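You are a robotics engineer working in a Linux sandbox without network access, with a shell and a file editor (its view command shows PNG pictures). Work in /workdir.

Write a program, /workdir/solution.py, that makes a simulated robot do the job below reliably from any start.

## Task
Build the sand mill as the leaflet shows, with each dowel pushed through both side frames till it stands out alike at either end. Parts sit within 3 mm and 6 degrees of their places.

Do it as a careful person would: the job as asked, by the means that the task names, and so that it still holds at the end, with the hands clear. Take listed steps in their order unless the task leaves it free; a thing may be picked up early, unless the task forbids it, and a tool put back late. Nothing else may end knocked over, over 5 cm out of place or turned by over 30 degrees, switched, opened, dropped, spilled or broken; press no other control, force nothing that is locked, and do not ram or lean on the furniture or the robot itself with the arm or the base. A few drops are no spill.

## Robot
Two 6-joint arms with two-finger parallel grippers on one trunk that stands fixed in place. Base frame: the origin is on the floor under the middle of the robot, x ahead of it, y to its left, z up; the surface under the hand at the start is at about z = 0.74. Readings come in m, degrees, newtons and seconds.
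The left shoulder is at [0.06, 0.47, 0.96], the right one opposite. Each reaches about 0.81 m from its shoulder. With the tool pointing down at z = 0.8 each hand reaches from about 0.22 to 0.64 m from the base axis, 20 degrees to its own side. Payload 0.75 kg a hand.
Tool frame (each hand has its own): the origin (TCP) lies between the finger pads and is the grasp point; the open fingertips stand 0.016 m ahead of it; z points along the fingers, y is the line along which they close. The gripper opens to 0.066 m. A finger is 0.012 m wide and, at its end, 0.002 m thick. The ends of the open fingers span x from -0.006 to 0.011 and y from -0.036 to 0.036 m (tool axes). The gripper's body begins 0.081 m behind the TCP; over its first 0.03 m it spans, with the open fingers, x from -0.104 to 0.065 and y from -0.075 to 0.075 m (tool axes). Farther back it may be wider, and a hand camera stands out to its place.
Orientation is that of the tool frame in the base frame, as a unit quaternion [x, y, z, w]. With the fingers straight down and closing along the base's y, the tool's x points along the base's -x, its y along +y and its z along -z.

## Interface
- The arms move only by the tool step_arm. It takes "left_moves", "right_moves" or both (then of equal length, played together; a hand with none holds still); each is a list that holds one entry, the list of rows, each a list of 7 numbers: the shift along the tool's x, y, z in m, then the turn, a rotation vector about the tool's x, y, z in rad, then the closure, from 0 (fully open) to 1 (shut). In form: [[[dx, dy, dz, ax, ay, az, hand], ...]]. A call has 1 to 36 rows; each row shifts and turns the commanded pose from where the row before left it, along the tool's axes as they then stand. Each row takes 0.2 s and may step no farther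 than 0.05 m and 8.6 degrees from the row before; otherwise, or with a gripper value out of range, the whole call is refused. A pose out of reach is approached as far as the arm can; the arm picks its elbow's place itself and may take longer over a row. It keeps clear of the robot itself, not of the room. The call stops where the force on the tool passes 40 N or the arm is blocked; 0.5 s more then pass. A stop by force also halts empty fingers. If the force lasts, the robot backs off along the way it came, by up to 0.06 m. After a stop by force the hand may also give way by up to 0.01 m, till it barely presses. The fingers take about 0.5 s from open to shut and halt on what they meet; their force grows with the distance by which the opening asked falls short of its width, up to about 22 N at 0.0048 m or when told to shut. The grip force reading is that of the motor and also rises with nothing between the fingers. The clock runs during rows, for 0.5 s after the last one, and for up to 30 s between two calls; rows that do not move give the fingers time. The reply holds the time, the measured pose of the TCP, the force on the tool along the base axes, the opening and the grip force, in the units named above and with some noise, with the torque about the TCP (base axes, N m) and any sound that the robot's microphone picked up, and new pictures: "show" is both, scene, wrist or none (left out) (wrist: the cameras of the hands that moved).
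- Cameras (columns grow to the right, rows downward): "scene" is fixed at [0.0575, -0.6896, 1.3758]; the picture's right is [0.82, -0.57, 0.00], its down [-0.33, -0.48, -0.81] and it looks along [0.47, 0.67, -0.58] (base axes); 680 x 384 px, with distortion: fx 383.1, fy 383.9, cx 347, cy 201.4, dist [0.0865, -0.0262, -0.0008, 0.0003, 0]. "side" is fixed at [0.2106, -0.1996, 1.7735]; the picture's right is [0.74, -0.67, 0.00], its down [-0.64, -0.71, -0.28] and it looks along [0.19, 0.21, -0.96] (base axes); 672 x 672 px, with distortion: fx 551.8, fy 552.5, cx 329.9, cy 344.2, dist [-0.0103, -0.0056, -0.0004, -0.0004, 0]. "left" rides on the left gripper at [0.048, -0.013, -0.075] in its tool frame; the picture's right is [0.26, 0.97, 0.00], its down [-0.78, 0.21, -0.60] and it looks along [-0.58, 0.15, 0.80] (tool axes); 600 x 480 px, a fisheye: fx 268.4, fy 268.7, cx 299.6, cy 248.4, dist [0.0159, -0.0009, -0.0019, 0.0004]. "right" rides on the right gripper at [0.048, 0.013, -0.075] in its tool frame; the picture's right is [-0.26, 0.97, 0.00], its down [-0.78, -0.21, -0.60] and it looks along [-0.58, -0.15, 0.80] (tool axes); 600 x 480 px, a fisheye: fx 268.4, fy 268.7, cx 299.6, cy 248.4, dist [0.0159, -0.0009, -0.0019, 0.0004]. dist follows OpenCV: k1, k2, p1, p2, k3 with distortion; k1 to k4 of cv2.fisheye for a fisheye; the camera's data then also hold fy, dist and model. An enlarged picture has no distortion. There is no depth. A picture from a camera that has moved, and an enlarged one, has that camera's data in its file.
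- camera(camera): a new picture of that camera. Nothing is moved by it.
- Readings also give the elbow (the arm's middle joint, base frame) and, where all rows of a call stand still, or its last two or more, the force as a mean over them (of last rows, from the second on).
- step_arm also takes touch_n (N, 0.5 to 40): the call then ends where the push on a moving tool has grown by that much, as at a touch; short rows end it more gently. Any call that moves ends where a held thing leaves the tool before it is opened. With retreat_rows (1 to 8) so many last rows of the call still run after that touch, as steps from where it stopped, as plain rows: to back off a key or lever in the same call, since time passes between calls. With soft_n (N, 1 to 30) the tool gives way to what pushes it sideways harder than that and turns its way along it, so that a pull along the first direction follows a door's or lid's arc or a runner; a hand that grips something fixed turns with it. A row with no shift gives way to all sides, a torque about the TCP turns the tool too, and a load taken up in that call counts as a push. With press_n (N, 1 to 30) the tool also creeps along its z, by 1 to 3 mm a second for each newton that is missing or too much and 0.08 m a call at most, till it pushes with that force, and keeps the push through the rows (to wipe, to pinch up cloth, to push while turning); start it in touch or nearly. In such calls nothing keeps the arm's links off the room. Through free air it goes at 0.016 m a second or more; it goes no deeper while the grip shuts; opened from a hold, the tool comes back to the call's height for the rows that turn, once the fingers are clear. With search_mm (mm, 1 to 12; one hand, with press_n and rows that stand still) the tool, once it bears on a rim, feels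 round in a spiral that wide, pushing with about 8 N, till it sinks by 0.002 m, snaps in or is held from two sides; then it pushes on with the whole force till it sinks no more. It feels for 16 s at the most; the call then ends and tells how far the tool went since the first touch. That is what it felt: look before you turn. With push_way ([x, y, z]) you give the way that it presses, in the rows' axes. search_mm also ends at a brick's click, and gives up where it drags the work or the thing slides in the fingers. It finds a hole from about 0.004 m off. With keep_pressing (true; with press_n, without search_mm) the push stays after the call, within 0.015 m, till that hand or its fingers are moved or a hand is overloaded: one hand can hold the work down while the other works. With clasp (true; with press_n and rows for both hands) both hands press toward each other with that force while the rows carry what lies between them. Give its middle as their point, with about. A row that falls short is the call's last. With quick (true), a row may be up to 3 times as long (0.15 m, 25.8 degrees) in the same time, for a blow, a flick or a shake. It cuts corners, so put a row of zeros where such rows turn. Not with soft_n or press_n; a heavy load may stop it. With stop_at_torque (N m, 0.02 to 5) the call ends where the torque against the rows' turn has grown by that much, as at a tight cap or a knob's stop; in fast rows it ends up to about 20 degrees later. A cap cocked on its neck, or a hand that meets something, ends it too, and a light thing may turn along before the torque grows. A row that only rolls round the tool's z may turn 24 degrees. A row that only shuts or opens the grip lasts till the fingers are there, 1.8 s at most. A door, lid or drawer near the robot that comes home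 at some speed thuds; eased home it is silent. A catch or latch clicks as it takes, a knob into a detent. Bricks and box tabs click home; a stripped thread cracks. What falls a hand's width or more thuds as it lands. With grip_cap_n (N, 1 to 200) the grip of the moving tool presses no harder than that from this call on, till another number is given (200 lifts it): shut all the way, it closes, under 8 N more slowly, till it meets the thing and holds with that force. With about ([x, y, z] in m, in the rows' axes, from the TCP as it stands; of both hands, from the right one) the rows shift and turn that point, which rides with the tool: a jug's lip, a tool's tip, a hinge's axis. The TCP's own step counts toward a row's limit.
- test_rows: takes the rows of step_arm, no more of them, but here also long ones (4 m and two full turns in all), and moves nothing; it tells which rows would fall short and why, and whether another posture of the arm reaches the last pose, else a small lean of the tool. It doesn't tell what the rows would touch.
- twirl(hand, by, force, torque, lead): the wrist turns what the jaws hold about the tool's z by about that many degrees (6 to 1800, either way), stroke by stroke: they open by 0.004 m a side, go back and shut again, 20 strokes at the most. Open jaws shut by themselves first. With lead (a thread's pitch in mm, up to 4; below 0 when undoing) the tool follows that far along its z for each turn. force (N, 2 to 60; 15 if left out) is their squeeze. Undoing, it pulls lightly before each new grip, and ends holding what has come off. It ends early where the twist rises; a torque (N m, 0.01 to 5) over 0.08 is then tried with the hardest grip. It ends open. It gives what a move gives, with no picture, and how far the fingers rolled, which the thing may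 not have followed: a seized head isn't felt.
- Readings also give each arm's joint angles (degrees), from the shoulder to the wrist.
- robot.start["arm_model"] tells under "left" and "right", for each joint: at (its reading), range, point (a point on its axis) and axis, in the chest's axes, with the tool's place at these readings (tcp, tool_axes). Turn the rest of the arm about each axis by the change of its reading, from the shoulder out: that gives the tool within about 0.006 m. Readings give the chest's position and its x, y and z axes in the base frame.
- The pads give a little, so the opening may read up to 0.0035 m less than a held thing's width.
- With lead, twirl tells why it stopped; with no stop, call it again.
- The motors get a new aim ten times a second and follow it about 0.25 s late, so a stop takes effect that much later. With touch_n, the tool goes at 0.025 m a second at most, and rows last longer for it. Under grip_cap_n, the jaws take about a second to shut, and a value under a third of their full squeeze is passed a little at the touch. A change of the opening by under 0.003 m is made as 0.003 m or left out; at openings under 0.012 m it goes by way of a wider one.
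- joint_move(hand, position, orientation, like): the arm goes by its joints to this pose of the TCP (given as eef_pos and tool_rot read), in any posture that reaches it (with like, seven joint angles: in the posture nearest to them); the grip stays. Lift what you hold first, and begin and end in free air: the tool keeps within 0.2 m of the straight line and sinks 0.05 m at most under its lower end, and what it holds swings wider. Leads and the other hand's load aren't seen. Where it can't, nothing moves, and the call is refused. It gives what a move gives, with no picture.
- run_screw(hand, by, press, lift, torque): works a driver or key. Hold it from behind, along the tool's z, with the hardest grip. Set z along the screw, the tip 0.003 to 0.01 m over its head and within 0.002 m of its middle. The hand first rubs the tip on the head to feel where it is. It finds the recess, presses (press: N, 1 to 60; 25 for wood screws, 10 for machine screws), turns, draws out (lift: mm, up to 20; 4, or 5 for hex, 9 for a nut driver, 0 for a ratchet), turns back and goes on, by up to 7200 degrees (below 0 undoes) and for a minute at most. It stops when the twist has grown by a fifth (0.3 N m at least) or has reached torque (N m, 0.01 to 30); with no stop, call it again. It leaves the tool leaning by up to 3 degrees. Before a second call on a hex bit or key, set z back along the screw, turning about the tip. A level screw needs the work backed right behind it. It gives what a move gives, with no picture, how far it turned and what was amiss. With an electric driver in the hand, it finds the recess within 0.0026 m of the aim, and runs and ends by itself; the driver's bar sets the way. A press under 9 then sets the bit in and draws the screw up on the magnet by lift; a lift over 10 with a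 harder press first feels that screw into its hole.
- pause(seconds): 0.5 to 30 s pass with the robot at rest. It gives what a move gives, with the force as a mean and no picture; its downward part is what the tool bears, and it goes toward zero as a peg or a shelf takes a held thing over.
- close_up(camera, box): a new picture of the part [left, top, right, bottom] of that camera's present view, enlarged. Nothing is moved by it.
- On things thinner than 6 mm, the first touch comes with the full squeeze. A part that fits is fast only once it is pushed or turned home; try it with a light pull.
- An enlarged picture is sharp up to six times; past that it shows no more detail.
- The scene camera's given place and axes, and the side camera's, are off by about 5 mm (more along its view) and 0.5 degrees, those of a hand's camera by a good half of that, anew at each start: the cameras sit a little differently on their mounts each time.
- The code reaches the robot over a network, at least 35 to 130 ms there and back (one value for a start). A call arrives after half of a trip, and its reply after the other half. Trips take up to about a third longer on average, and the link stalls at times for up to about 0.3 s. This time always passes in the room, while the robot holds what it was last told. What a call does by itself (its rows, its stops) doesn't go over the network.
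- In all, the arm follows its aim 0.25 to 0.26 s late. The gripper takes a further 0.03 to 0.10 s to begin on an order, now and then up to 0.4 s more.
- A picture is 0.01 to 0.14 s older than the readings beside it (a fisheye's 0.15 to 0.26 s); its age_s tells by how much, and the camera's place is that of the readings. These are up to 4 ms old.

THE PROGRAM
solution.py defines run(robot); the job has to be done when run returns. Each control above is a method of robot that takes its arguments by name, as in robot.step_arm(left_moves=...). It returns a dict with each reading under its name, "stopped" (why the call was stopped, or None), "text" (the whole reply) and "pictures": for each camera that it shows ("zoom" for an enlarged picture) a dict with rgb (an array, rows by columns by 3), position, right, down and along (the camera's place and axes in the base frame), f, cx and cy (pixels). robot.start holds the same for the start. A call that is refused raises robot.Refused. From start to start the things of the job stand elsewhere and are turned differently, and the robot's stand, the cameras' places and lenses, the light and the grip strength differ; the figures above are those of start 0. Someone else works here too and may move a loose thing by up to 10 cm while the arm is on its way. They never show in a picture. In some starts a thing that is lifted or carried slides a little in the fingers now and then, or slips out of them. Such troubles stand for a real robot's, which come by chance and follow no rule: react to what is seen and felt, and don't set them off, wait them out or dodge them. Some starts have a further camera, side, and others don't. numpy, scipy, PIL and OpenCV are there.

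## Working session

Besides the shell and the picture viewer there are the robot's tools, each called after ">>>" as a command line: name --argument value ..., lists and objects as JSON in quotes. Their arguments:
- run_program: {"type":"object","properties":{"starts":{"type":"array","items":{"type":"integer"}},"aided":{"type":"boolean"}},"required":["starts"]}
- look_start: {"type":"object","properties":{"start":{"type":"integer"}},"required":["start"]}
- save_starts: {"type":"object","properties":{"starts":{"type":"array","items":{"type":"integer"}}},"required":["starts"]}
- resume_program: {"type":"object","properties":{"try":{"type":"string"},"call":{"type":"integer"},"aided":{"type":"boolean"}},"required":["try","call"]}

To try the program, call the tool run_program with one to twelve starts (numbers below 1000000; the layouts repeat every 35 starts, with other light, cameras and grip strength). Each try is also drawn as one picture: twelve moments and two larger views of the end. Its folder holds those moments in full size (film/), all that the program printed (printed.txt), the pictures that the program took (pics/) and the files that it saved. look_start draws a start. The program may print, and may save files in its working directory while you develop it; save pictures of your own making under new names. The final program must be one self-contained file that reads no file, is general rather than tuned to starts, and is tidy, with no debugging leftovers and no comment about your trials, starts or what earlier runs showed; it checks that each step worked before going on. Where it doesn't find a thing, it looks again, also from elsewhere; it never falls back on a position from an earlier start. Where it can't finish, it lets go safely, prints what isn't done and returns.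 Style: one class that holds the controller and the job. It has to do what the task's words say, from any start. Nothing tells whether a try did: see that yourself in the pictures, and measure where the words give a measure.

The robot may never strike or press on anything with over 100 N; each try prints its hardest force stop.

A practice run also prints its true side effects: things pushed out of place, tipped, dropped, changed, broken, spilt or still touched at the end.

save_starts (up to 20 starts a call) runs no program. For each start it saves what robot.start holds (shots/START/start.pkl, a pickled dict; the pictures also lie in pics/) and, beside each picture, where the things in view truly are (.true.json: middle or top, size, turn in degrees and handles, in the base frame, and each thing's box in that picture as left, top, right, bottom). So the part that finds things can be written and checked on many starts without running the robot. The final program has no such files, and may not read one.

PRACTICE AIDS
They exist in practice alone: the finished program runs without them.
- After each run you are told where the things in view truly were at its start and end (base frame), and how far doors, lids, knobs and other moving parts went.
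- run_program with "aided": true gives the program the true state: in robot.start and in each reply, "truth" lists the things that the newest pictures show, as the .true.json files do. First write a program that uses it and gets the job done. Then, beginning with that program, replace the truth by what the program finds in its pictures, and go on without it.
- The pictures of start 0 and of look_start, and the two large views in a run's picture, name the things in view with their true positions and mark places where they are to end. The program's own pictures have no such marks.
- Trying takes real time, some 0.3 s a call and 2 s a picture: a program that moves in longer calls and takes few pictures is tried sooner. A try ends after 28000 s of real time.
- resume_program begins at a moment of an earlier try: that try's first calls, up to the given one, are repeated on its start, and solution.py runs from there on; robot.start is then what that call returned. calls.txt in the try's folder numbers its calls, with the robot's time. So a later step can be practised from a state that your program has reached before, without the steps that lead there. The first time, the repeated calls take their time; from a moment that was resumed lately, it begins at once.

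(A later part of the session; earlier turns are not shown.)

```bash
cd /workdir && cat src/d_arm.py src/d_holds.py src/e_core.py
```

```text
# ---------------------------------------------------------------- the arms

HANDS = ("left", "right")
OTHER = {"left": "right", "right": "left"}
SIDE = {"left": 1, "right": -1}
JOINT_SIGNS = {"left": np.array([-1, 1, 1, -1, 1, -1]), "right": np.ones(6)}
# The range that is used: inside the stops, and clear of a straight elbow and a straight wrist.
JOINT_LOW = np.array([-170, -99, 22, -170, 15, -170]) * DEG
JOINT_HIGH = np.array([170, 66, 170, 170, 121, 170]) * DEG
UPPER_ARM, FOREARM, HAND = np.array([0.05955, 0, 0.3]), 0.3, 0.1997
FULL_OPENING = 66
COMPLIANCE = np.array([0.2, 0.165, 0.143, 0.5, 0.5, 0.5]) * DEG


def chain(q):
    """Each joint's axes, the elbow, the wrist and the tool's pose, all seen from the shoulder."""
    turns = [spin(2, q[..., 0])]
    for joint, axis in enumerate((1, 1, 2, 1, 2), 1):
        turns.append(turns[-1] @ spin(axis, q[..., joint]))
    elbow = turns[1] @ UPPER_ARM
    wrist = elbow + FOREARM * turns[2][..., 2]
    return turns, elbow, wrist, pose(wrist + HAND * turns[5][..., 2], turns[5])


def forward(q):
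    return chain(q)[3]


def jacobian(q):
    """How the tool moves, in its own axes, with each joint."""
    turns, elbow, wrist, T = chain(q)
    axes = np.array([turn[:, axis] for turn, axis in zip(turns, (2, 1, 1, 2, 1, 2))])
    levers = T[:3, 3] - np.array([0 * elbow, 0 * elbow, elbow, wrist, wrist, wrist])
    return np.c_[np.cross(axes, levers) @ T[:3, :3], axes @ T[:3, :3]].T


def backward(T):
    """The posture for a pose of the tool; not a number where the arm is too short."""
    wrist = T[..., :3, 3] - HAND * T[..., :3, 2]
    upper, kink = norm(UPPER_ARM), np.arctan2(UPPER_ARM[0], UPPER_ARM[2])
    cosine = (norm(wrist) ** 2 - upper ** 2 - FOREARM ** 2) / (2 * upper * FOREARM)
    bend = np.arccos(np.where(np.abs(cosine) < 1, cosine, np.nan))
    waist = np.arctan2(wrist[..., 1], wrist[..., 0])
    shoulder = (np.arctan2(norm(wrist[..., :2]), wrist[..., 2]) - kink
                - np.arctan2(FOREARM * np.sin(bend), upper + FOREARM * np.cos(bend)))
    M = spin(1, -shoulder - bend - kink) @ spin(2, -waist) @ T[..., :3, :3]
    return np.stack([waist, shoulder, bend + kink, np.arctan2(M[..., 1, 2], M[..., 0, 2]),
                     np.arccos(np.clip(M[..., 2, 2], -1, 1)), np.arctan2(M[..., 2, 1], -M[..., 2, 0])], -1)


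def strain(q):
    """A cost that grows toward the ends of the joints' range; infinite beyond them."""
    room = np.nan_to_num(np.minimum(q - JOINT_LOW, JOINT_HIGH - q), nan=-1)
    near = np.maximum(1 - room / (np.array([20, 12, 25, 25, 20, 25]) * DEG), 0)
    return np.where(room.min(-1) < 0, np.inf, (near ** 2).sum(-1))


def aims_for(q, way):
    """The poses to ask for, so that the soft joints, which sag and stick, come to these postures going that way."""
    turns, elbow, wrist, T = chain(q)
    weights = ((elbow / 2, 7.8, 2), ((elbow + wrist) / 2, 6.9, 4), (0.55 * wrist + 0.45 * T[..., :3, 3], 7.8, 6))
    torque = np.zeros(q.shape)
    for joint, (axis, pivot) in enumerate(((1, 0), (1, elbow), (2, wrist), (1, wrist)), 1):
        for place, weight, joints in weights:
            if joint < joints:
                torque[..., joint] -= weight * np.cross(turns[joint][..., axis], place - pivot)[..., 2]
    friction = (np.abs(torque) * [0, 0.118, 0.11, 0, 0, 0] + [0.16, 0.03, 0.03, 0.13, 0.2, 0.12]) * DEG
    return forward(q - torque * COMPLIANCE + way * friction)


def finger_section(depth):
    """Across a finger, that many millimetres behind its tip: x from and to, y from and to."""
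    half, middle = np.interp(depth, (0, 66, 74), (5.5, 27.5, 19)), np.interp(depth, (0, 66), (3.5, 0.5))
    return middle - half, middle + half, 0.1 * min(depth, 66), np.interp(depth, (0, 49, 66), (2, 23.6, 25.5))


def finger_balls():
    balls = []
    for depth in (1.5, 5, 10, 16, 24, 34, 46, 60, 76):
        x0, x1, y0, y1 = finger_section(depth)
        radius = (y1 - y0) / 2
        count = 1 + int(np.ceil((x1 - x0 - 2 * radius) / (radius + 4)))
        balls += [(x, y0 + radius, 16 - depth, radius) for x in np.linspace(x0 + radius, x1 - radius, count)]
    return np.array(balls)


def finger_shape(sign):
    depths = (0, 20, 49, 66, 88)
    return shape([], [np.vstack([block(*finger_section(d), 16 - d, 16 - d) for d in ends]) * [1, sign, 1]
                      for ends in zip(depths, depths[1:])])


def palm_shape(sign):
    return shape([], [block(-20, 20, -75, 75, -100, -73), block(47, 66, -10 - 13 * sign, 10 - 13 * sign, -95, -75),
                      block(-104, -55, -21, 21, -133, -90), block(-55, 0, -15, 15, -135, -105),
                      block(-30, 30, -32, 32, -220, -100)])


FINGER_BALLS = finger_balls()
FINGERS = {sign: finger_shape(sign) for sign in (1, -1)}
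PALMS = {hand: palm_shape(SIDE[hand]) for hand in HANDS}
LINK = shape([], [block(-30, 45, -35, 35, -20, 300)])
FURNITURE = shape([], [block(100, 1100, -900, 900, 700, 740), block(-200, 172, -620, 620, 770, 835),
                       block(-40, 140, 380, 560, 835, 1000), block(-40, 140, -560, -380, 835, 1000)])


def hand_balls(hand, opening):
    """Balls (x, y, z, radius; tool axes, metres) that fill the gripper, opened that many millimetres."""
    finger = FINGER_BALLS + [0, opening / 2, 0, 0]
    palm = [(x, y, -87, 16) for x in (-7, 7) for y in np.linspace(-62, 62, 7)]
    palm += [(x, y, z, 14) for x in (-91, -68) for y in (-9, 9) for z in (-103, -120)]
    palm += [(56, -13 * SIDE[hand], -85, 16), (33, 0, -88, 9), (-40, 0, -122, 17)]
    palm += [(0, 0, z, 36) for z in (-128, -165, -200)]
    return np.vstack([finger, finger * [1, -1, 1, 1], palm]) * MM


def box_gaps(points, boxes):
    """The distance of each point from the nearest of the boxes (negative inside)."""
    poses, sizes = boxes
    flat = points.reshape(-1, 3).astype(np.float32)
    low, high = flat.min(0), flat.max(0)
    reach = (np.abs(poses[:, :3, :3]) @ sizes[:, :3, None])[..., 0] + 0.08
    near = ((poses[:, :3, 3] + reach > low) & (poses[:, :3, 3] - reach < high)).all(1)
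    gaps = np.full(len(flat), 0.08, np.float32)
    for back, (a, b, c, radius) in zip(inv(poses[near]).astype(np.float32), sizes[near].astype(np.float32)):
        x, y, z = np.abs(back[:3, :3] @ flat.T + back[:3, 3:])
        x, y, z = x - (a - radius), y - (b - radius), z - c
        side = np.hypot(np.maximum(x, 0), np.maximum(y, 0)) + np.minimum(np.maximum(x, y), 0) - radius
        np.minimum(gaps, np.hypot(np.maximum(side, 0), np.maximum(z, 0)) + np.minimum(np.maximum(side, z), 0), gaps)
    return gaps.reshape(points.shape[:-1])


def boxes_of(shapes):
    return np.concatenate([T @ form["boxes"] for form, T in shapes]), np.concatenate([form["sizes"] for form, _ in shapes])


def hand_shapes(hand, tool, opening):
    return [*((FINGERS[s], tool @ shift(y=s * opening / 2)) for s in (1, -1)), (PALMS[hand], tool)]


def pace(path, speed=1.0):
    """The running length of a path of postures, in rows at that share of the full speed."""
    T = forward(path)
    steps = np.maximum(norm(np.diff(T[:, :3, 3], axis=0)) / 0.036, np.abs(np.diff(path, axis=0)).max(1) / (8 * DEG))
    steps = np.maximum(steps, norm(log(inv(T[:-1]) @ T[1:])[:, 3:]) / (7 * DEG))
    return np.r_[0, np.cumsum(steps)] / speed


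def resample(path, lengths, at):
    return np.stack([np.interp(at, lengths, joint) for joint in path.T], -1)


def between(a, b, count):
    return a + np.linspace(0, 1, count)[:, None] * (b - a)


def straight(A, B, count):
    """Poses along the straight line from A to B."""
    share = np.linspace(0, 1, count)[:, None]
    turn = Rotation.from_rotvec(share * log(inv(A) @ B)[3:]).as_matrix()
    return pose(A[:3, 3] + share * (B - A)[:3, 3], A[:3, :3] @ turn)


def pointing(azimuth, tilt, roll):
    """The tool leaning from straight down toward an azimuth; at roll 0 its camera is on the upper side."""
    return about(2, azimuth) @ about(1, -np.asarray(tilt)) @ about(0, 180) @ about(2, roll)


def backing(tool, line):
    """The vector along that line which leads back from the tool."""
    return line * -np.sign(tool[..., :3, 2] @ line)[..., None]


# ---------------------------------------------------------------- ways to hold the parts

ALL_ROUND = range(-165, 181, 15)
SLACK = 14


def pinches(points, closing, way, width, bite, tilts, cost=0.0, rolls=(0, 180)):
    """Holds that close along an axis on one of these points. The fingers come along the given way, or
    tilted about that axis, and their tips reach past the point by the bite."""
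    axes = pose(turn=np.column_stack([np.cross(closing, way), closing, way]))
    pad = np.array([3.5, 0, 16 - bite])
    return [(shift(*point) @ axes @ about(1, tilt) @ about(2, roll) @ shift(*-pad), width, pad * MM, cost)
            for point in points for tilt in tilts for roll in rolls]


def hold_set(kind, holds, axis=None, flip=None):
    """Keeps the holds in which the hand is clear of the part. A round part has an axis; flip is an axis
    about which half a turn leaves the part as it was."""
    own = boxes_of([(SHAPES[kind], np.eye(4))])
    kept = []
    for hold in holds:
        balls = hand_balls("left", min(hold[1] + SLACK, FULL_OPENING))
        if (box_gaps(apply(hold[0], balls[:, :3]), own) - balls[:, 3]).min() > 1.5 * MM:
            kept.append(hold)
    return dict(zip(("tool", "width", "pad", "cost"), map(np.array, zip(*kept))), axis=axis, flip=flip)


def symmetries(kind, step=10):
    holds = HOLDS[kind]
    turns = np.eye(4)[None] if holds["axis"] is None else about(holds["axis"], np.arange(0, 360, step))
    return turns if holds["flip"] is None else np.concatenate([turns, turns @ about(holds["flip"], 180)])


def wheel_holds(kind):
    return hold_set(kind, pinches([(0, 0, 22)], Y, -Z, 38, 6, [0], rolls=[0])
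                    + pinches([(0, -16, 0)], X, Y, 56, 8, (0, 20, 40), 1), axis=1, flip=2)


def cup_holds(kind, height, bite):
    return hold_set(kind, pinches([(0, 0, height)], X, -Z, 54, bite, range(0, 181, 15)), axis=2)


# The dowel's first hold is the one that it is pushed in with: at its very end, the camera facing its tip.
HOLDS = {
    "base": hold_set("base", pinches([(0, 37.8, -5)], Y, -Z, 36.4, 4, range(-45, 46, 15))
                     + pinches([(-25, 37.8, -5), (25, 37.8, -5)], Y, -Z, 36.4, 4, range(-45, 46, 15), 1.5)
                     + pinches([(78.3, 0, -5)], X, -Z, 47.4, 4, range(-45, 46, 15), 1.5), flip=2),
    "tray": hold_set("tray", pinches([(0, 0, 21)], Y, -Z, 38, 5, range(-60, 61, 15))
                     + pinches([(-32, 0, 21), (32, 0, 21)], Y, -Z, 38, 5, range(-60, 61, 30), 1)
                     + pinches([(52.7, 0, 23)], X, -Z, 2.6, 5, range(-45, 46, 15), 2)
                     + pinches([(-32, 0, 8), (32, 0, 8)], Y, Z, 38, 5, (-30, 0, 30), 1)
                     + pinches([(-32, 16, 13.5), (32, 16, 13.5)], Z, -Y, 27, 5, (-30, 0, 30), 1), flip=2),
    "frame": hold_set("frame", pinches([(-10, 0, 96)], Y, -Z, 6, 8, range(-30, 46, 15))
                      + pinches([(-42, 0, 96), (10, 0, 58)], Y, -Z, 6, 8, range(-30, 46, 15), 1)
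                      + pinches([(-74, 0, 120), (74, 0, 120), (-74, 0, 60), (74, 0, 60)], Y, -Z, 6, 8, range(-90, 91, 45), 2)
                      + [hold for way in (Y, -Y) for hold in pinches([(5, 0, 51.5)], Z, way, 31, 1.5, (-20, 0, 20), 1)
                         + pinches([(74, 0, 90)], X, way, 32, 1.5, (-20, 0, 20), 2)]),
    "deck": hold_set("deck", pinches([(0, 0, 3)], Y, -Z, 54, 6, range(-45, 46, 15))
                     + pinches([(-25, 0, 3), (25, 0, 3)], Y, -Z, 54, 6, range(-45, 46, 15), 1)
                     + pinches([(-14, 22, 3), (-14, -22, 3)], Y, -Z, 10.5, 4, (-20, 0, 20), 2)
                     + [hold for way in (Z, -Z) for hold in
                        pinches([(-28, 0, 3), (0, 0, 3), (28, 0, 3)], Y, way, 54, 1.5, (0,), 2)]),
    "dowel": hold_set("dowel", pinches([(0, -40.5, 0)], X, -Z, 10, 6.5, [57], rolls=[0])
                      + pinches([(0, 12, 0)], X, -Z, 10, 5, range(-30, 31, 15), 0.3)
                      + pinches([(0, 40, 0)], X, -Z, 10, 5, range(-30, 31, 15), 0.6)
                      + pinches([(0, 25, 0)], X, -Z, 10, 3, range(-30, 31, 15), 1), axis=1, flip=2),
    "yellow": wheel_holds("yellow"), "red": wheel_holds("red"),
    "hopper": cup_holds("hopper", 36, 6), "sieve": cup_holds("sieve", 14, 4)}
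# The pose of the tool whose shut fingertips touch the middle of a dowel's end.
FINGERTIP = shift(y=-48) @ pose(turn=HOLDS["dowel"]["tool"][0, :3, :3]) @ shift(-8, 0, -16)


# ---------------------------------------------------------------- the controller and the job

MODEL_ERROR = spread(0.15, 0.12)
CLEARANCE, LIFT = 22 * MM, 30 * MM


class Setback(Exception):
    """A step didn't go as planned."""


class SandMill:
    def __init__(self, robot):
        self.robot = robot
        self.dice = np.random.default_rng(0)
        self.parent, self.local, self.block, self.kind = {}, {}, {}, {}
        self.cover = np.zeros((0, 0))
        self.q, self.opening, self.offsets = {}, {}, {}
        self.aim, self.closure, self.resting = {}, {}, {}
        self.shoulder, self.table_tone, self.lens = {}, {}, {}
        self.frames, self.fitted = [], {}
        start = robot.start
        for hand in HANDS:
            picture = start["pictures"][hand]
            axes = Rotation.from_matrix(np.array([picture[k] for k in ("right", "down", "along")]).T).as_matrix()
            shoulder = np.add(start["chest position"], start["arm_model"][hand]["point"][1])
            self.shoulder[hand], self.offsets[hand], self.lens[hand] = shoulder, np.zeros(6), picture
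            self.add(hand + " stand", None, pose(shoulder), spread(4, 0.4))
            self.add(hand + " arm", hand + " stand", np.eye(4), np.diag(([0.5, 0.5, 0.5, 2, 1.5, 2] * np.array(DEG)) ** 2))
            self.add(hand, hand + " arm", np.eye(4), spread(0.35, 0.1))
            self.q[hand] = self.posture(start, hand)
            mount = inv(pose(shoulder) @ forward(self.q[hand])) @ pose(picture["position"], axes)
            self.add(hand + " camera", hand, mount, spread((2.5, 2.5, 3.5), 0.35))
            self.aim[hand], self.closure[hand], self.resting[hand] = None, 0.0, True
        self.take(start)

    # ------------------------------------------------------------ what is known
    # Stands, arms, hands, cameras and parts form a tree of poses. Each has six numbers in the filter:
    # a small motion in its own axes or, for an arm, the errors of its six joints.

    def add(self, name, parent, T, doubt, kind=None):
        if name not in self.block:
            self.block[name] = slice(len(self.cover), len(self.cover) + 6)
            self.cover = np.pad(self.cover, (0, 6))
        block = self.block[name]
        self.cover[block], self.cover[:, block] = 0, 0
        self.cover[block, block] = doubt
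        self.parent[name], self.local[name] = parent, T
        if kind:
            self.kind[name] = kind

    def place(self, name):
        return np.eye(4) if name is None else self.place(self.parent[name]) @ self.local[name]

    def rates(self, name, seen_from=None):
        """How the pose of one thing, seen from another, changes with the numbers in the filter."""
        if name is None:
            return np.zeros((6, len(self.cover)))
        rates = adjoint(inv(self.local[name])) @ self.rates(self.parent[name])
        rates[:, self.block[name]] = jacobian(self.q[name[:-4]]) if name.endswith(" arm") else np.eye(6)
        if seen_from:
            rates -= adjoint(inv(self.place(name)) @ self.place(seen_from)) @ self.rates(seen_from)
        return rates

    def doubt(self, name, seen_from=None):
        rates = self.rates(name, seen_from)
        return rates @ self.cover @ rates.T

    def loosen(self, name, doubt):
        self.cover[self.block[name], self.block[name]] += doubt

    def learn(self, rates, matrix, vector):
        """Takes in a measurement, given as an information matrix and vector."""
        across = self.cover @ rates.T
        gain = across @ np.linalg.inv(np.eye(len(rates)) + matrix @ rates @ across)
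        self.cover = self.cover - gain @ matrix @ across.T
        self.cover = (self.cover + self.cover.T) / 2
        change = gain @ vector
        for name, block in self.block.items():
            if name.endswith(" arm"):
                self.offsets[name[:-4]] += change[block]
                self.local[name] = forward(self.q[name[:-4]] + self.offsets[name[:-4]])
            else:
                self.local[name] = self.local[name] @ exp(change[block])

    def attach(self, name, parent):
        """From now on the part moves with that parent."""
        change = np.eye(len(self.cover))
        change[self.block[name]] = self.rates(name, parent)
        self.local[name], self.parent[name] = inv(self.place(parent)) @ self.place(name), parent
        self.cover = change @ self.cover @ change.T

    def held(self, hand):
        return next((name for name in self.kind if self.parent[name] == hand), None)

    def carried_by(self, name, carrier):
        return name is not None and (name == carrier or self.carried_by(self.parent[name], carrier))

    def posture(self, reply, hand):
        """The joint angles, made finer with the reading of the tool's pose."""
        q = np.delete(reply[hand + "_joint angles"], 2) * JOINT_SIGNS[hand] * DEG
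        read = pose(reply[hand + "_eef_pos"] - self.shoulder[hand],
                    Rotation.from_quat(reply[hand + "_tool_rot"]).as_matrix())
        rates = jacobian(q)
        weighted = rates.T @ np.linalg.inv(spread(0.1, 0.04))
        return q + np.linalg.solve(weighted @ rates + np.eye(6) / (0.035 * DEG) ** 2,
                                   weighted @ log(inv(forward(q)) @ read))

    def take(self, reply):
        """Takes in the readings. What is left of an arm's error fades as the arm moves on."""
        self.reply = reply
        for hand in HANDS:
            q, block = self.posture(reply, hand), self.block[hand]
            keep = np.exp(-np.abs(q - self.q[hand]).sum() / 0.8)
            self.cover[block] *= keep
            self.cover[:, block] *= keep
            self.loosen(hand, (1 - keep ** 2) * spread(0.35, 0.1) + spread(0.05, 0.015))
            self.local[hand] = exp(keep * log(self.local[hand]))
            self.local[hand + " arm"] = forward(q + self.offsets[hand])
            self.q[hand], self.opening[hand] = q, reply[hand + "_opening"] / MM

    def joints(self, hand, T):
        """The joint readings at which the tool truly has that pose."""
        return backward(inv(self.place(hand + " stand")) @ T @ inv(self.local[hand])) - self.offsets[hand]

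    def tool(self, hand, q):
        return self.place(hand + " stand") @ forward(q + self.offsets[hand]) @ self.local[hand]

    # ------------------------------------------------------------ moving the arms

    def anchor(self, hand):
        """Sets the commanded pose anew where it isn't known, at the place where the arm is."""
        aim = aims_for(self.q[hand], 0)
        self.take(self.robot.joint_move(hand=hand, position=(aim[:3, 3] + self.shoulder[hand]).tolist(),
                                        orientation=Rotation.from_matrix(aim[:3, :3]).as_quat().tolist()))
        self.aim[hand], self.resting[hand] = aim, True

    def send(self, aims):
        """Plays poses for one or both hands. An arm that has none is asked to stay where it is."""
        count = max(len(poses) for poses in aims.values())
        moves = {}
        for hand in HANDS:
            if hand not in aims and self.resting[hand]:
                continue
            if self.aim[hand] is None:
                self.anchor(hand)
            poses = aims[hand] if hand in aims else aims_for(self.q[hand][None], 0)
            poses = np.concatenate([self.aim[hand][None], poses, np.repeat(poses[-1:], count - len(poses), 0)])
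            moves[hand + "_moves"] = [np.c_[log(inv(poses[:-1]) @ poses[1:]), [self.closure[hand]] * count].tolist()]
            self.aim[hand], self.resting[hand] = poses[-1], hand not in aims
        self.take(self.robot.step_arm(**moves))
        if self.reply["stopped"]:
            self.aim = dict.fromkeys(HANDS)
            self.resting = dict.fromkeys(HANDS, True)
            raise Setback(f"the arm stopped: {self.reply['stopped']}")

    def follow(self, hand, path, speed=1.0, free=True):
        """Runs from the present posture along a path of postures, starting and ending softly.
        Where the tool comes to rest in free air tells how far off the commanded pose is."""
        path = np.vstack([self.q[hand], path])
        lengths = pace(path, speed)
        if lengths[-1] > 30:
            path = resample(path, lengths, np.linspace(0, lengths[-1], 81))
            self.follow(hand, path[1:41], speed, free)
            return self.follow(hand, path[41:], speed, free)
        ramp = 1 + int(np.ceil(min(2.5, np.sqrt(lengths[-1]))))
        rate = np.convolve(np.ones(int(np.ceil(lengths[-1] + 1e-6))), np.ones(ramp))
        rows = resample(path, lengths, np.r_[0, np.cumsum(rate)] / rate.sum() * lengths[-1])
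        way = np.clip(np.diff(rows, axis=0) * (rate.sum() / rate)[:, None] / (0.08 * DEG), -1, 1)
        self.send({hand: aims_for(rows[1:], way)[[*range(len(way)), -1]]})
        miss = log(inv(forward(path[-1])) @ forward(self.q[hand]))
        if free and (norm(miss[:3]) > 8 * MM or norm(miss[3:]) > 3 * DEG):
            self.aim[hand] = None
            raise Setback(f"the {hand} arm fell short")
        if free:
            limit = np.repeat([2 * MM, 0.4 * DEG], 3)
            self.aim[hand] = self.aim[hand] @ exp(0.4 * np.clip(miss, -limit, limit))

    def line(self, hand, T, speed=1.0, free=True):
        path = self.joints(hand, straight(self.place(hand), T, 12))
        if not np.isfinite(path).all() or np.abs(np.diff(path, axis=0)).max() > 25 * DEG:
            raise Setback("a straight move leads out of reach")
        self.follow(hand, path[1:], speed, free)

    def trim(self, hand, T, mm=1.2, speed=0.3):
        """A short move through free air, repeated while the tool comes to rest farther off than that."""
        for _ in range(4):
            self.line(hand, T, speed)
            if norm((self.place(hand) - T)[:3, 3]) < mm * MM:
                break

    def set_opening(self, hand, opening, rows=2):
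        """Stands still with the fingers that many millimetres apart (None: as they are)."""
        if opening is not None:
            self.closure[hand] = float(np.clip(1 - opening / FULL_OPENING, 0, 1))
        self.send({hand: np.repeat(aims_for(self.q[hand][None], 0), rows, 0)})
        self.resting[hand] = True

    def press(self, hand, force):
        """Leans on what the tool touches with that force (base axes), and eases off again."""
        q = self.q[hand]
        lean = COMPLIANCE * (jacobian(q)[:3].T @ (force @ self.place(hand)[:3, :3]))
        share = np.array([0.2, 0.4, 0.6, 0.8, 1, 1, 1])[:, None]
        self.send({hand: aims_for(q + share * lean, np.clip(lean / (0.3 * DEG), -1, 1))})
        self.set_opening(hand, None)
```

```bash
cd /workdir && cat src/f_sight.py src/g_plan.py src/h_handle.py
```

```text
    # ------------------------------------------------------------ looking

    def arm_shapes(self, hand):
        """The fingers, the palm and the links of an arm, each with its pose."""
        stand = self.place(hand + " stand")
        turns, elbow = chain(self.q[hand] + self.offsets[hand])[:2]
        return hand_shapes(hand, self.place(hand), self.opening[hand]) + [
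            (LINK, stand @ pose(elbow, turns[2])), (LINK, stand @ pose(turn=turns[1]))]

    def screens(self, hand, camera, but=()):
        """All that may hide something from a hand's camera at that pose."""
        back, own = inv(camera), self.local[hand + " camera"]
        bodies = [(FINGERS[s]["solids"], inv(own) @ shift(y=s * self.opening[hand] / 2), 2 * MM) for s in (1, -1)]
        bodies += [(form["solids"], back @ T, 2 * MM) for form, T in self.arm_shapes(OTHER[hand])]
        return bodies + [(SHAPES[kind]["solids"], back @ self.place(name), 0.3 * MM)
                         for name, kind in self.kind.items() if name not in but]

    def develop(self, hand, picture):
        tone = tones(picture["rgb"])
        if hand not in self.table_tone:
            self.table_tone[hand] = table_tone(picture, tone, self.place(hand + " camera"))
        exposure = np.float32([0, 0, 0 if picture.get("model") == "fisheye" else 0.2])
        return dict(picture, hand=hand, tone=tone - self.table_tone[hand] + exposure)

    def slip(self, name, mm, degrees):
        """The spread of a held part's motion between the pads, in its own axes."""
        change = adjoint(inv(self.local[name]) @ shift(3.5, 0, 11))
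        return change @ spread(mm * np.array([1, 0.2, 1]), degrees * np.array([0.5, 1, 0.5])) @ change.T

    def jolt(self, name):
        """The spread of a part's pose after a slip or a knock."""
        if self.parent[name] in HANDS:
            return self.slip(name, 7, 10)
        if self.parent[name] is not None:
            return spread(2, 2)
        change = adjoint(pose(turn=self.place(name)[:3, :3].T))
        return change @ spread((6, 6, 0.3), (0.2, 0.2, 5)) @ change.T

    def match(self, picture, name):
        """Measures a part in a picture just taken. True if it is there, False if not, None if out of sight."""
        camera, form = picture["hand"] + " camera", SHAPES[self.kind[name]]
        guess, doubt = inv(self.place(camera)) @ self.place(name), self.doubt(name, camera) + MODEL_ERROR
        screens = self.screens(picture["hand"], self.place(camera), but=[name])
        found = self.last_fit = fit(picture, form, guess, doubt, screens)
        if found is None:
            return None
        if found["share"] < 0.6 or found["surprise"] > 25:
            wider = [fit(picture, form, guess, doubt + self.jolt(name), screens, seed) for seed in range(3)]
            wider = max(filter(None, wider), key=lambda f: f["share"] - f["surprise"] / 100, default=None)
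            needed = max(0.55, found["share"] + (0.12 if found["surprise"] < 25 else -0.03))
            if wider and wider["share"] > needed and wider["surprise"] < 20:
                found = self.last_fit = dict(wider, wide=True)
                self.loosen(name, self.jolt(name))
        if found["share"] < 0.3 or found["surprise"] > 25:
            return False
        blur = np.linalg.inv(np.eye(6) + found["matrix"] @ MODEL_ERROR)
        vector = found["vector"] + found["matrix"] @ log(inv(guess) @ found["pose"])
        self.learn(self.rates(name, camera), blur @ found["matrix"], blur @ vector)
        return True

    def look(self, hand, *names, close=False):
        """Measures parts with a hand's camera, and tells for each what match does."""
        whole = self.develop(hand, self.robot.camera(camera=hand)["pictures"][hand])
        seen = [self.match(whole, name) for name in names]
        for name, there in zip(names, seen):
            box = self.frame_around(whole, name) if close and there else None
            if box:
                self.match(self.develop(hand, self.robot.close_up(camera=hand, box=box)["pictures"]["zoom"]), name)
        return seen

    def frame_around(self, picture, name):
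        """The box to enlarge for a part; None if it is large enough as it is."""
        points = apply(inv(self.place(picture["hand"] + " camera")) @ self.place(name), SHAPES[self.kind[name]]["points"])
        pixels = project(picture, points[in_view(picture, points)])
        if len(pixels) < 4 or np.ptp(pixels, axis=0).max() > 260:
            return None
        half = max(np.ptp(pixels, axis=0).max() / 2 + 12, 60)
        middle = np.clip((pixels.min(0) + pixels.max(0)) / 2, half, np.array(picture["rgb"].shape[1::-1]) - half - 1)
        return [int(v) for v in (*(middle - half), *(middle + half))]

    def insight(self, hand, tool, name):
        """How much a picture from that pose of the tool would tell about a part."""
        camera = tool @ self.local[hand + " camera"]
        seen = marks(self.lens[hand], SHAPES[self.kind[name]], inv(camera) @ self.place(name),
                     self.screens(hand, camera, but=[name]), 200)
        if seen is None:
            return 0.0
        matrix = seen["rate"].T @ seen["rate"] / max(1, len(seen["rate"]) / 40)
        return 0.5 * np.linalg.slogdet(np.eye(6) + spread(1, 1) @ np.linalg.solve(np.eye(6) + matrix @ MODEL_ERROR, matrix))[1]

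    def viewpoints(self, hand, focus, names, keep_clear=()):
        """Postures from which a hand's camera shows these parts well, the best first."""
        count = 1500
        azimuth, tilt, roll, distance = self.dice.uniform((-180, 10, -180, 180), (180, 85, 180, 280), (count, 4)).T
        eye = self.local[hand + " camera"][:3, 3] / MM
        tools = pose(focus) @ pointing(azimuth, tilt, roll) @ shift(0.15 * distance - eye[0], -eye[1], -distance - eye[2])
        tools[0] = self.place(hand)
        q = self.joints(hand, tools)
        cost = strain(q) + 0.3 * np.abs(q - self.q[hand]).max(1)
        some = np.argsort(cost)[:min(300, np.isfinite(cost).sum())]
        some = some[self.gaps(hand, q[some], self.obstacles(hand, more=keep_clear)) > CLEARANCE][:40]
        gain = [sum(self.insight(hand, tools[k], name) for name in names) for k in some]
        return q[some[np.argsort(cost[some] - gain)]]

    # ------------------------------------------------------------ finding room

    def obstacles(self, hand=None, but=(), more=()):
        """Boxes around all that stands on the table and, for a hand, around the other arm and its load."""
        shapes = [(FURNITURE, np.eye(4)), *more] + (self.arm_shapes(OTHER[hand]) if hand else [])
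        return boxes_of(shapes + [(SHAPES[kind], self.place(name)) for name, kind in self.kind.items() if name not in but
                                  and (self.parent[name] not in HANDS or self.parent[name] == OTHER.get(hand))])

    def gaps(self, hand, q, boxes, opening=None):
        """For each posture, how near the arm comes to the boxes: as it is now, or empty and opened so far."""
        balls, load = hand_balls(hand, self.opening[hand] if opening is None else opening), self.held(hand)
        if load and opening is None:
            points = apply(self.local[load], SHAPES[self.kind[load]]["points"])
            balls = np.vstack([balls, np.c_[points, np.zeros(len(points))]])
        _, elbow, wrist, T = chain(q + self.offsets[hand])
        forearm = elbow[..., None, :] + np.linspace(0, 0.85, 6)[:, None] * (wrist - elbow)[..., None, :]
        points = apply(self.place(hand + " stand"), np.concatenate([apply(T, balls[:, :3]), forearm], -2))
        return (box_gaps(points, boxes) - np.r_[balls[:, 3], [0.04] * 6]).min(-1)

    def route(self, hand, goal):
        """Postures to go by, so that the arm keeps its distance all the way; None if none are found."""
        boxes, ends = self.obstacles(hand), np.array([self.q[hand], goal])
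        tools, room = self.tool(hand, ends), self.gaps(hand, ends, boxes)
        near = [shift(z=up) @ tools @ shift(z=-back) for up, back in ((40, 0), (90, 0), (150, 0), (0, 50), (50, 70))]
        mixed = ends[0] + self.dice.choice([0, 0.5, 1], (60, 1)) * (ends[1] - ends[0])
        mixed[:, 1] -= self.dice.uniform(5, 50, 60) * DEG
        mixed[15:] += self.dice.normal(0, 1, (45, 6)) * [20, 5, 15, 15, 15, 30] * DEG
        nodes = np.vstack([self.joints(hand, np.concatenate(near)), mixed, self.parked(hand)])
        nodes = nodes[np.isfinite(strain(nodes))]
        nodes = np.vstack([ends, nodes[self.gaps(hand, nodes, boxes) > min(CLEARANCE, room.min() + 8 * MM)]])
        costs = (np.abs(nodes - nodes[:, None]) * [3, 3, 2, 1, 1, 1]).max(-1) + 0.5
        checked = set()
        for _ in range(300):
            lengths, before = dijkstra(costs, indices=1, return_predecessors=True)
            if np.isinf(lengths[0]):
                break
            stops = [0]
            while stops[-1] != 1:
                stops.append(before[stops[-1]])
            for a, b in zip(stops, stops[1:]):
                if (a, b) not in checked:
                    path = between(nodes[a], nodes[b], int(costs[a, b] * 12))
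                    apart = norm((self.tool(hand, path)[:, None] - tools)[..., :3, :] @ [0.05, 0.05, 0.05, 1])
                    if (self.gaps(hand, path, boxes) < (room - 2 * MM + 0.15 * apart).min(1).clip(max=CLEARANCE)).any():
                        costs[a, b] = costs[b, a] = np.inf
                        break
                    checked.add((a, b))
            else:
                return nodes[stops[1:]]
        return None

    def parked(self, hand):
        return np.array([15 * SIDE[hand], -45, 115, 0, 75, 0]) * DEG

    def efforts(self, hand, tools, widths, extra, boxes, away):
        """The cost of working at each tool pose: with open fingers from behind, and laden along `away`."""
        backs = tools @ shift(z=-np.array([0, 20, 60]).reshape((3,) + (1,) * (tools.ndim - 2)))
        q = self.joints(hand, np.concatenate([backs, (pose(backing(tools, away)) @ tools)[None]]))
        cost = strain(q).mean(0) + extra + 0.6 * (1 + tools[..., 2, 2])
        cost[~(np.abs(q - q[0]).max((0, -1)) < 40 * DEG) | (backs[2, ..., 2, 3] < TABLE_TOP + 0.02)] = np.inf
        cost[cost > np.sort(cost, None)[:1500][-1]] = np.inf
        widths = np.broadcast_to(widths, cost.shape)
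        for width in np.unique(widths[np.isfinite(cost)]):
            some = np.isfinite(cost) & (widths == width)
            gap = self.gaps(hand, q[:3, some], boxes, min(width + SLACK, FULL_OPENING)).min(0)
            cost[some] += np.where(gap > 0.5 * MM, 2 * np.maximum(1 - gap / (6 * MM), 0) ** 2, np.inf)
        return cost

    def worth(self, name, targets, away, hands=HANDS, extra=0):
        """For each hand and hold, the cost of putting the part at the best of these targets."""
        kind = self.kind[name]
        holds, boxes = HOLDS[kind], self.obstacles(but=[name])
        tools = targets[:, None, None] @ symmetries(kind)[:, None] @ holds["tool"]
        extra = np.reshape(extra, (-1, 1, 1)) + holds["cost"]
        return {hand: self.efforts(hand, tools, holds["width"], extra + (0 if hand in hands else np.inf), boxes, away)
                .min((0, 1)) for hand in HANDS}

    def passes(self, kind, giver, tool, width, value):
        """The cost of each hold (symmetry by hold) for the hand that takes over from one at that tool pose."""
        holds, boxes = HOLDS[kind], boxes_of(hand_shapes(giver, tool, width + SLACK))
        tools = symmetries(kind, 15)[:, None] @ holds["tool"]
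        cost = np.zeros(tools.shape[:2]) + value + holds["cost"]
        for j in np.flatnonzero(np.isfinite(value)):
            balls = hand_balls(OTHER[giver], min(holds["width"][j] + SLACK, FULL_OPENING))
            gap = (box_gaps(apply(tools[:, j], balls[:, :3]), boxes) - balls[:, 3]).min(-1)
            cost[:, j] += np.where(gap > 12 * MM, 4 + 2 * np.maximum(1 - gap / 0.05, 0), np.inf)
        return cost

    def with_passes(self, kind, value, rounds):
        """The worth of each hold if the part may be passed from hand to hand first."""
        holds = HOLDS[kind]
        for _ in range(rounds):
            value = {hand: np.minimum(value[hand], [self.passes(kind, hand, tool, width, value[OTHER[hand]]).min()
                                                    for tool, width in zip(holds["tool"], holds["width"])])
                     for hand in HANDS}
        return value

    def best_grasp(self, name, value, hands):
        """The cost, the hand, the hold and the tool's pose (in the part's axes), and how far that is askew."""
        kind = self.kind[name]
        holds, boxes = HOLDS[kind], self.obstacles()
        best = (np.inf, None, None, None, None)
        for skew in range(0, 37, 6):
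            if best[0] < skew / 3 + min(value[hand].min() for hand in hands):
                break
            reaches = holds["width"] / 2 * np.sin(skew * DEG) < 16.5 - holds["pad"][:, 2] / MM
            penalty = np.where(reaches, skew / 3, np.inf)
            askew = pose(holds["pad"]) @ about(0, sorted({skew, -skew}))[:, None] @ pose(-holds["pad"])
            grasps = (symmetries(kind)[:, None] @ holds["tool"])[:, None] @ askew
            for hand in hands:
                cost = self.efforts(hand, self.place(name) @ grasps, holds["width"], value[hand] + penalty, boxes, LIFT * Z)
                i, k, j = np.unravel_index(cost.argmin(), cost.shape)
                if cost[i, k, j] < best[0]:
                    best = (cost[i, k, j], hand, j, grasps[i, k, j], askew[k, j])
        return best

    # ------------------------------------------------------------ handling parts

    def go(self, hand, goal, make_way=True):
        """Moves an arm through free air to a posture. The other arm steps aside if it has to."""
        stops = self.route(hand, goal)
        if stops is None and make_way:
            self.go(OTHER[hand], self.parked(OTHER[hand]), False)
            stops = self.route(hand, goal)
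        if stops is None:
            raise Setback(f"the {hand} arm finds no way")
        for stop in stops:
            self.follow(hand, between(self.q[hand], stop, 16)[1:])

    def clear_for(self, hand, tools, opening):
        """Parks the other arm if it is near these poses of the tool."""
        other = OTHER[hand]
        if self.gaps(hand, self.joints(hand, tools), boxes_of(self.arm_shapes(other)), opening).min() < 1.5 * CLEARANCE:
            self.go(other, self.parked(other))

    def watch(self, hand, focus, names, keep_clear=()):
        """Brings an empty hand to where it sees these parts well."""
        if self.closure[hand]:
            self.set_opening(hand, FULL_OPENING)
        for q in self.viewpoints(hand, focus, names, keep_clear)[:4]:
            if np.allclose(q, self.q[hand], atol=DEG):
                return
            if self.route(hand, q) is not None:
                return self.go(hand, q)
        raise Setback(f"the {hand} hand finds no view of the {names[0]}")

    def grip(self, hand, name, hold, grasp, askew=np.eye(4)):
        """Goes to a part, looking at it on the way in, and shuts the fingers on it."""
        width = HOLDS[self.kind[name]]["width"][hold]
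        opening = min(width + SLACK, FULL_OPENING)
        back = self.joints(hand, self.place(name) @ grasp @ shift(z=-60))
        wide = self.gaps(hand, back, self.obstacles(hand), FULL_OPENING) > 8 * MM
        self.set_opening(hand, FULL_OPENING if wide else opening)
        self.go(hand, back, self.parent[name] not in HANDS)
        if not self.look(hand, name, close=True)[0]:
            raise Setback(f"the {name} isn't where it was")
        self.set_opening(hand, opening)
        self.line(hand, self.place(name) @ grasp @ shift(z=-20), 0.5)
        if self.look(hand, name)[0] is False:
            raise Setback(f"the {name} isn't where it was")
        self.trim(hand, self.place(name) @ grasp, 1.5)
        self.set_opening(hand, 0, 4)
        if not width - 5 < self.opening[hand] < width + 3:
            raise Setback(f"the fingers missed the {name}")
        self.attach(name, hand)
        square = grasp @ inv(askew)
        self.local[name] = exp(log(self.local[name] @ square) * [1, 0, 1, 0, 1, 0]) @ inv(square)
        self.loosen(name, spread(1, 1.5))

    def check_hold(self, hand, mm=1.0, degrees=1.5):
        """Measures anew how the part lies in the fingers."""
        name = self.held(hand)
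        self.loosen(name, self.slip(name, mm, degrees))
        if self.look(hand, name)[0] is False:
            raise Setback(f"the {name} has slipped")

    def pick(self, hand, name, hold, grasp, askew):
        self.clear_for(hand, self.place(name) @ grasp @ shift(z=[0, -60]), FULL_OPENING)
        self.grip(hand, name, hold, grasp, askew)
        height = self.place(name)[2, 3] + LIFT
        for _ in range(2):
            if self.place(name)[2, 3] < height - 7 * MM:
                self.line(hand, pose((height - self.place(name)[2, 3]) * Z) @ self.place(hand), 0.2, False)
                self.check_hold(hand, 2, 3)

    def let_go(self, hand, parent, back=50, steady=None):
        """Opens the fingers and draws them back. Loose between them, a part is first steadied at that pose."""
        name, width = self.held(hand), self.opening[hand] + 1
        tool = None if steady is None else self.bring(hand, steady)
        self.attach(name, parent)
        if steady is not None:
            self.set_opening(hand, width + 3.5)
            self.trim(hand, pose(2 * MM * Z) @ tool, 1.0, 0.1)
            self.local[name] = inv(self.place(parent)) @ steady
        self.set_opening(hand, width + SLACK, 3)
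        self.line(hand, self.place(hand) @ shift(z=-back), 0.4)
        self.loosen(name, spread(0.7, 1))

    def hand_over(self, giver, hold, value):
        """Passes a part to the other hand, in the air before the robot. Gives that hand's hold."""
        name, taker = self.held(giver), OTHER[giver]
        holds = HOLDS[self.kind[name]]
        cost = self.passes(self.kind[name], giver, inv(self.local[name]), holds["width"][hold], value[taker])
        best = np.argsort(cost, None)[:min(24, np.isfinite(cost).sum())]
        turns, takes = np.unravel_index(best, cost.shape)
        grasps = symmetries(self.kind[name], 15)[turns] @ holds["tool"][takes]
        places = pose(self.dice.uniform((0.3, -0.08, 0.98), (0.45, 0.08, 1.1), (1500, 3)),
                      Rotation.random(1500, self.dice).as_matrix())
        giving = self.joints(giver, places @ inv(self.local[name]) @ shift(z=[[0], [-50]]))
        places, giving = (v[..., np.isfinite(strain(giving)).all(0), :, :] for v in (places, giving[..., None]))
        giving = giving[..., 0]
        taking = self.joints(taker, places[:, None] @ grasps @ shift(z=[[[0]], [[-60]]]))
        total = (strain(giving).mean(0) + 0.3 * np.abs(giving[0] - self.q[giver]).max(1))[:, None] + strain(taking).mean(0)
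        total += cost.ravel()[best] + 0.2 * np.nan_to_num(np.abs(taking[0] - self.parked(taker)).max(-1))
        total += np.where(np.abs(taking[0] - taking[1]).max(-1) < 30 * DEG, 0, np.inf)
        for k, g in zip(*np.unravel_index(np.argsort(total, None)[:min(40, np.isfinite(total).sum())], total.shape)):
            if (self.gaps(giver, giving[:, k], self.obstacles(but=[name])).min() > CLEARANCE
                    and self.gaps(taker, taking[:, k, g], self.obstacles(but=[name]), FULL_OPENING).min() > CLEARANCE):
                break
        else:
            raise Setback(f"the {name} can't be passed on")
        self.clear_for(giver, self.tool(giver, giving[:, k]), None)
        self.go(giver, giving[0, k])
        self.check_hold(giver)
        self.grip(taker, name, takes[g], grasps[g])
        self.set_opening(giver, self.opening[giver] + SLACK + 1, 3)
        self.line(giver, self.place(giver) @ shift(z=-50), 0.4)
        self.check_hold(taker, 2, 4)
        return takes[g]

    def fetch(self, name, value):
        """Gets a part into a hand in one of the holds that are worth most. Gives the hand."""
        kind, free = self.kind[name], [hand for hand in HANDS if not self.held(hand)]
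        ahead = self.with_passes(kind, value, 2 * (len(free) - 1))
        cost, hand, hold, grasp, askew = self.best_grasp(name, ahead, free)
        if np.isinf(cost):
            raise Setback(f"the {name} is out of reach")
        self.pick(hand, name, hold, grasp, askew)
        for rounds in (1, 0):
            if value[hand][hold] > ahead[hand][hold]:
                ahead = self.with_passes(kind, value, rounds)
                hand, hold = OTHER[hand], self.hand_over(hand, hold, ahead)
        return hand

    def move(self, name, spots, costs=0):
        """Sets a part down on the table, at the handiest of these poses."""
        hand = self.fetch(name, self.worth(name, spots, LIFT * Z, extra=costs))
        goals = spots[:, None] @ symmetries(self.kind[name])
        cost = self.efforts(hand, self.bring(hand, goals), self.opening[hand] + 1, np.reshape(costs, (-1, 1)),
                            self.obstacles(but=[name]), LIFT * Z)
        if np.isinf(cost.min()):
            raise Setback(f"there is no room to set the {name} down")
        goal = goals[np.unravel_index(cost.argmin(), cost.shape)]
        tools = self.bring(hand, shift(z=[0, 35]) @ goal)
        self.clear_for(hand, tools, None)
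        self.go(hand, self.joints(hand, tools[1]))
        self.check_hold(hand)
        self.line(hand, self.bring(hand, shift(z=7) @ goal), 0.3)
        self.line(hand, self.bring(hand, shift(z=-1) @ goal), 0.1, False)
        self.let_go(hand, None)
        self.loosen(name, self.jolt(name) / 4)
        if self.look(hand, name, close=True)[0] is False:
            raise Setback(f"the {name} didn't stay where it was put")
```

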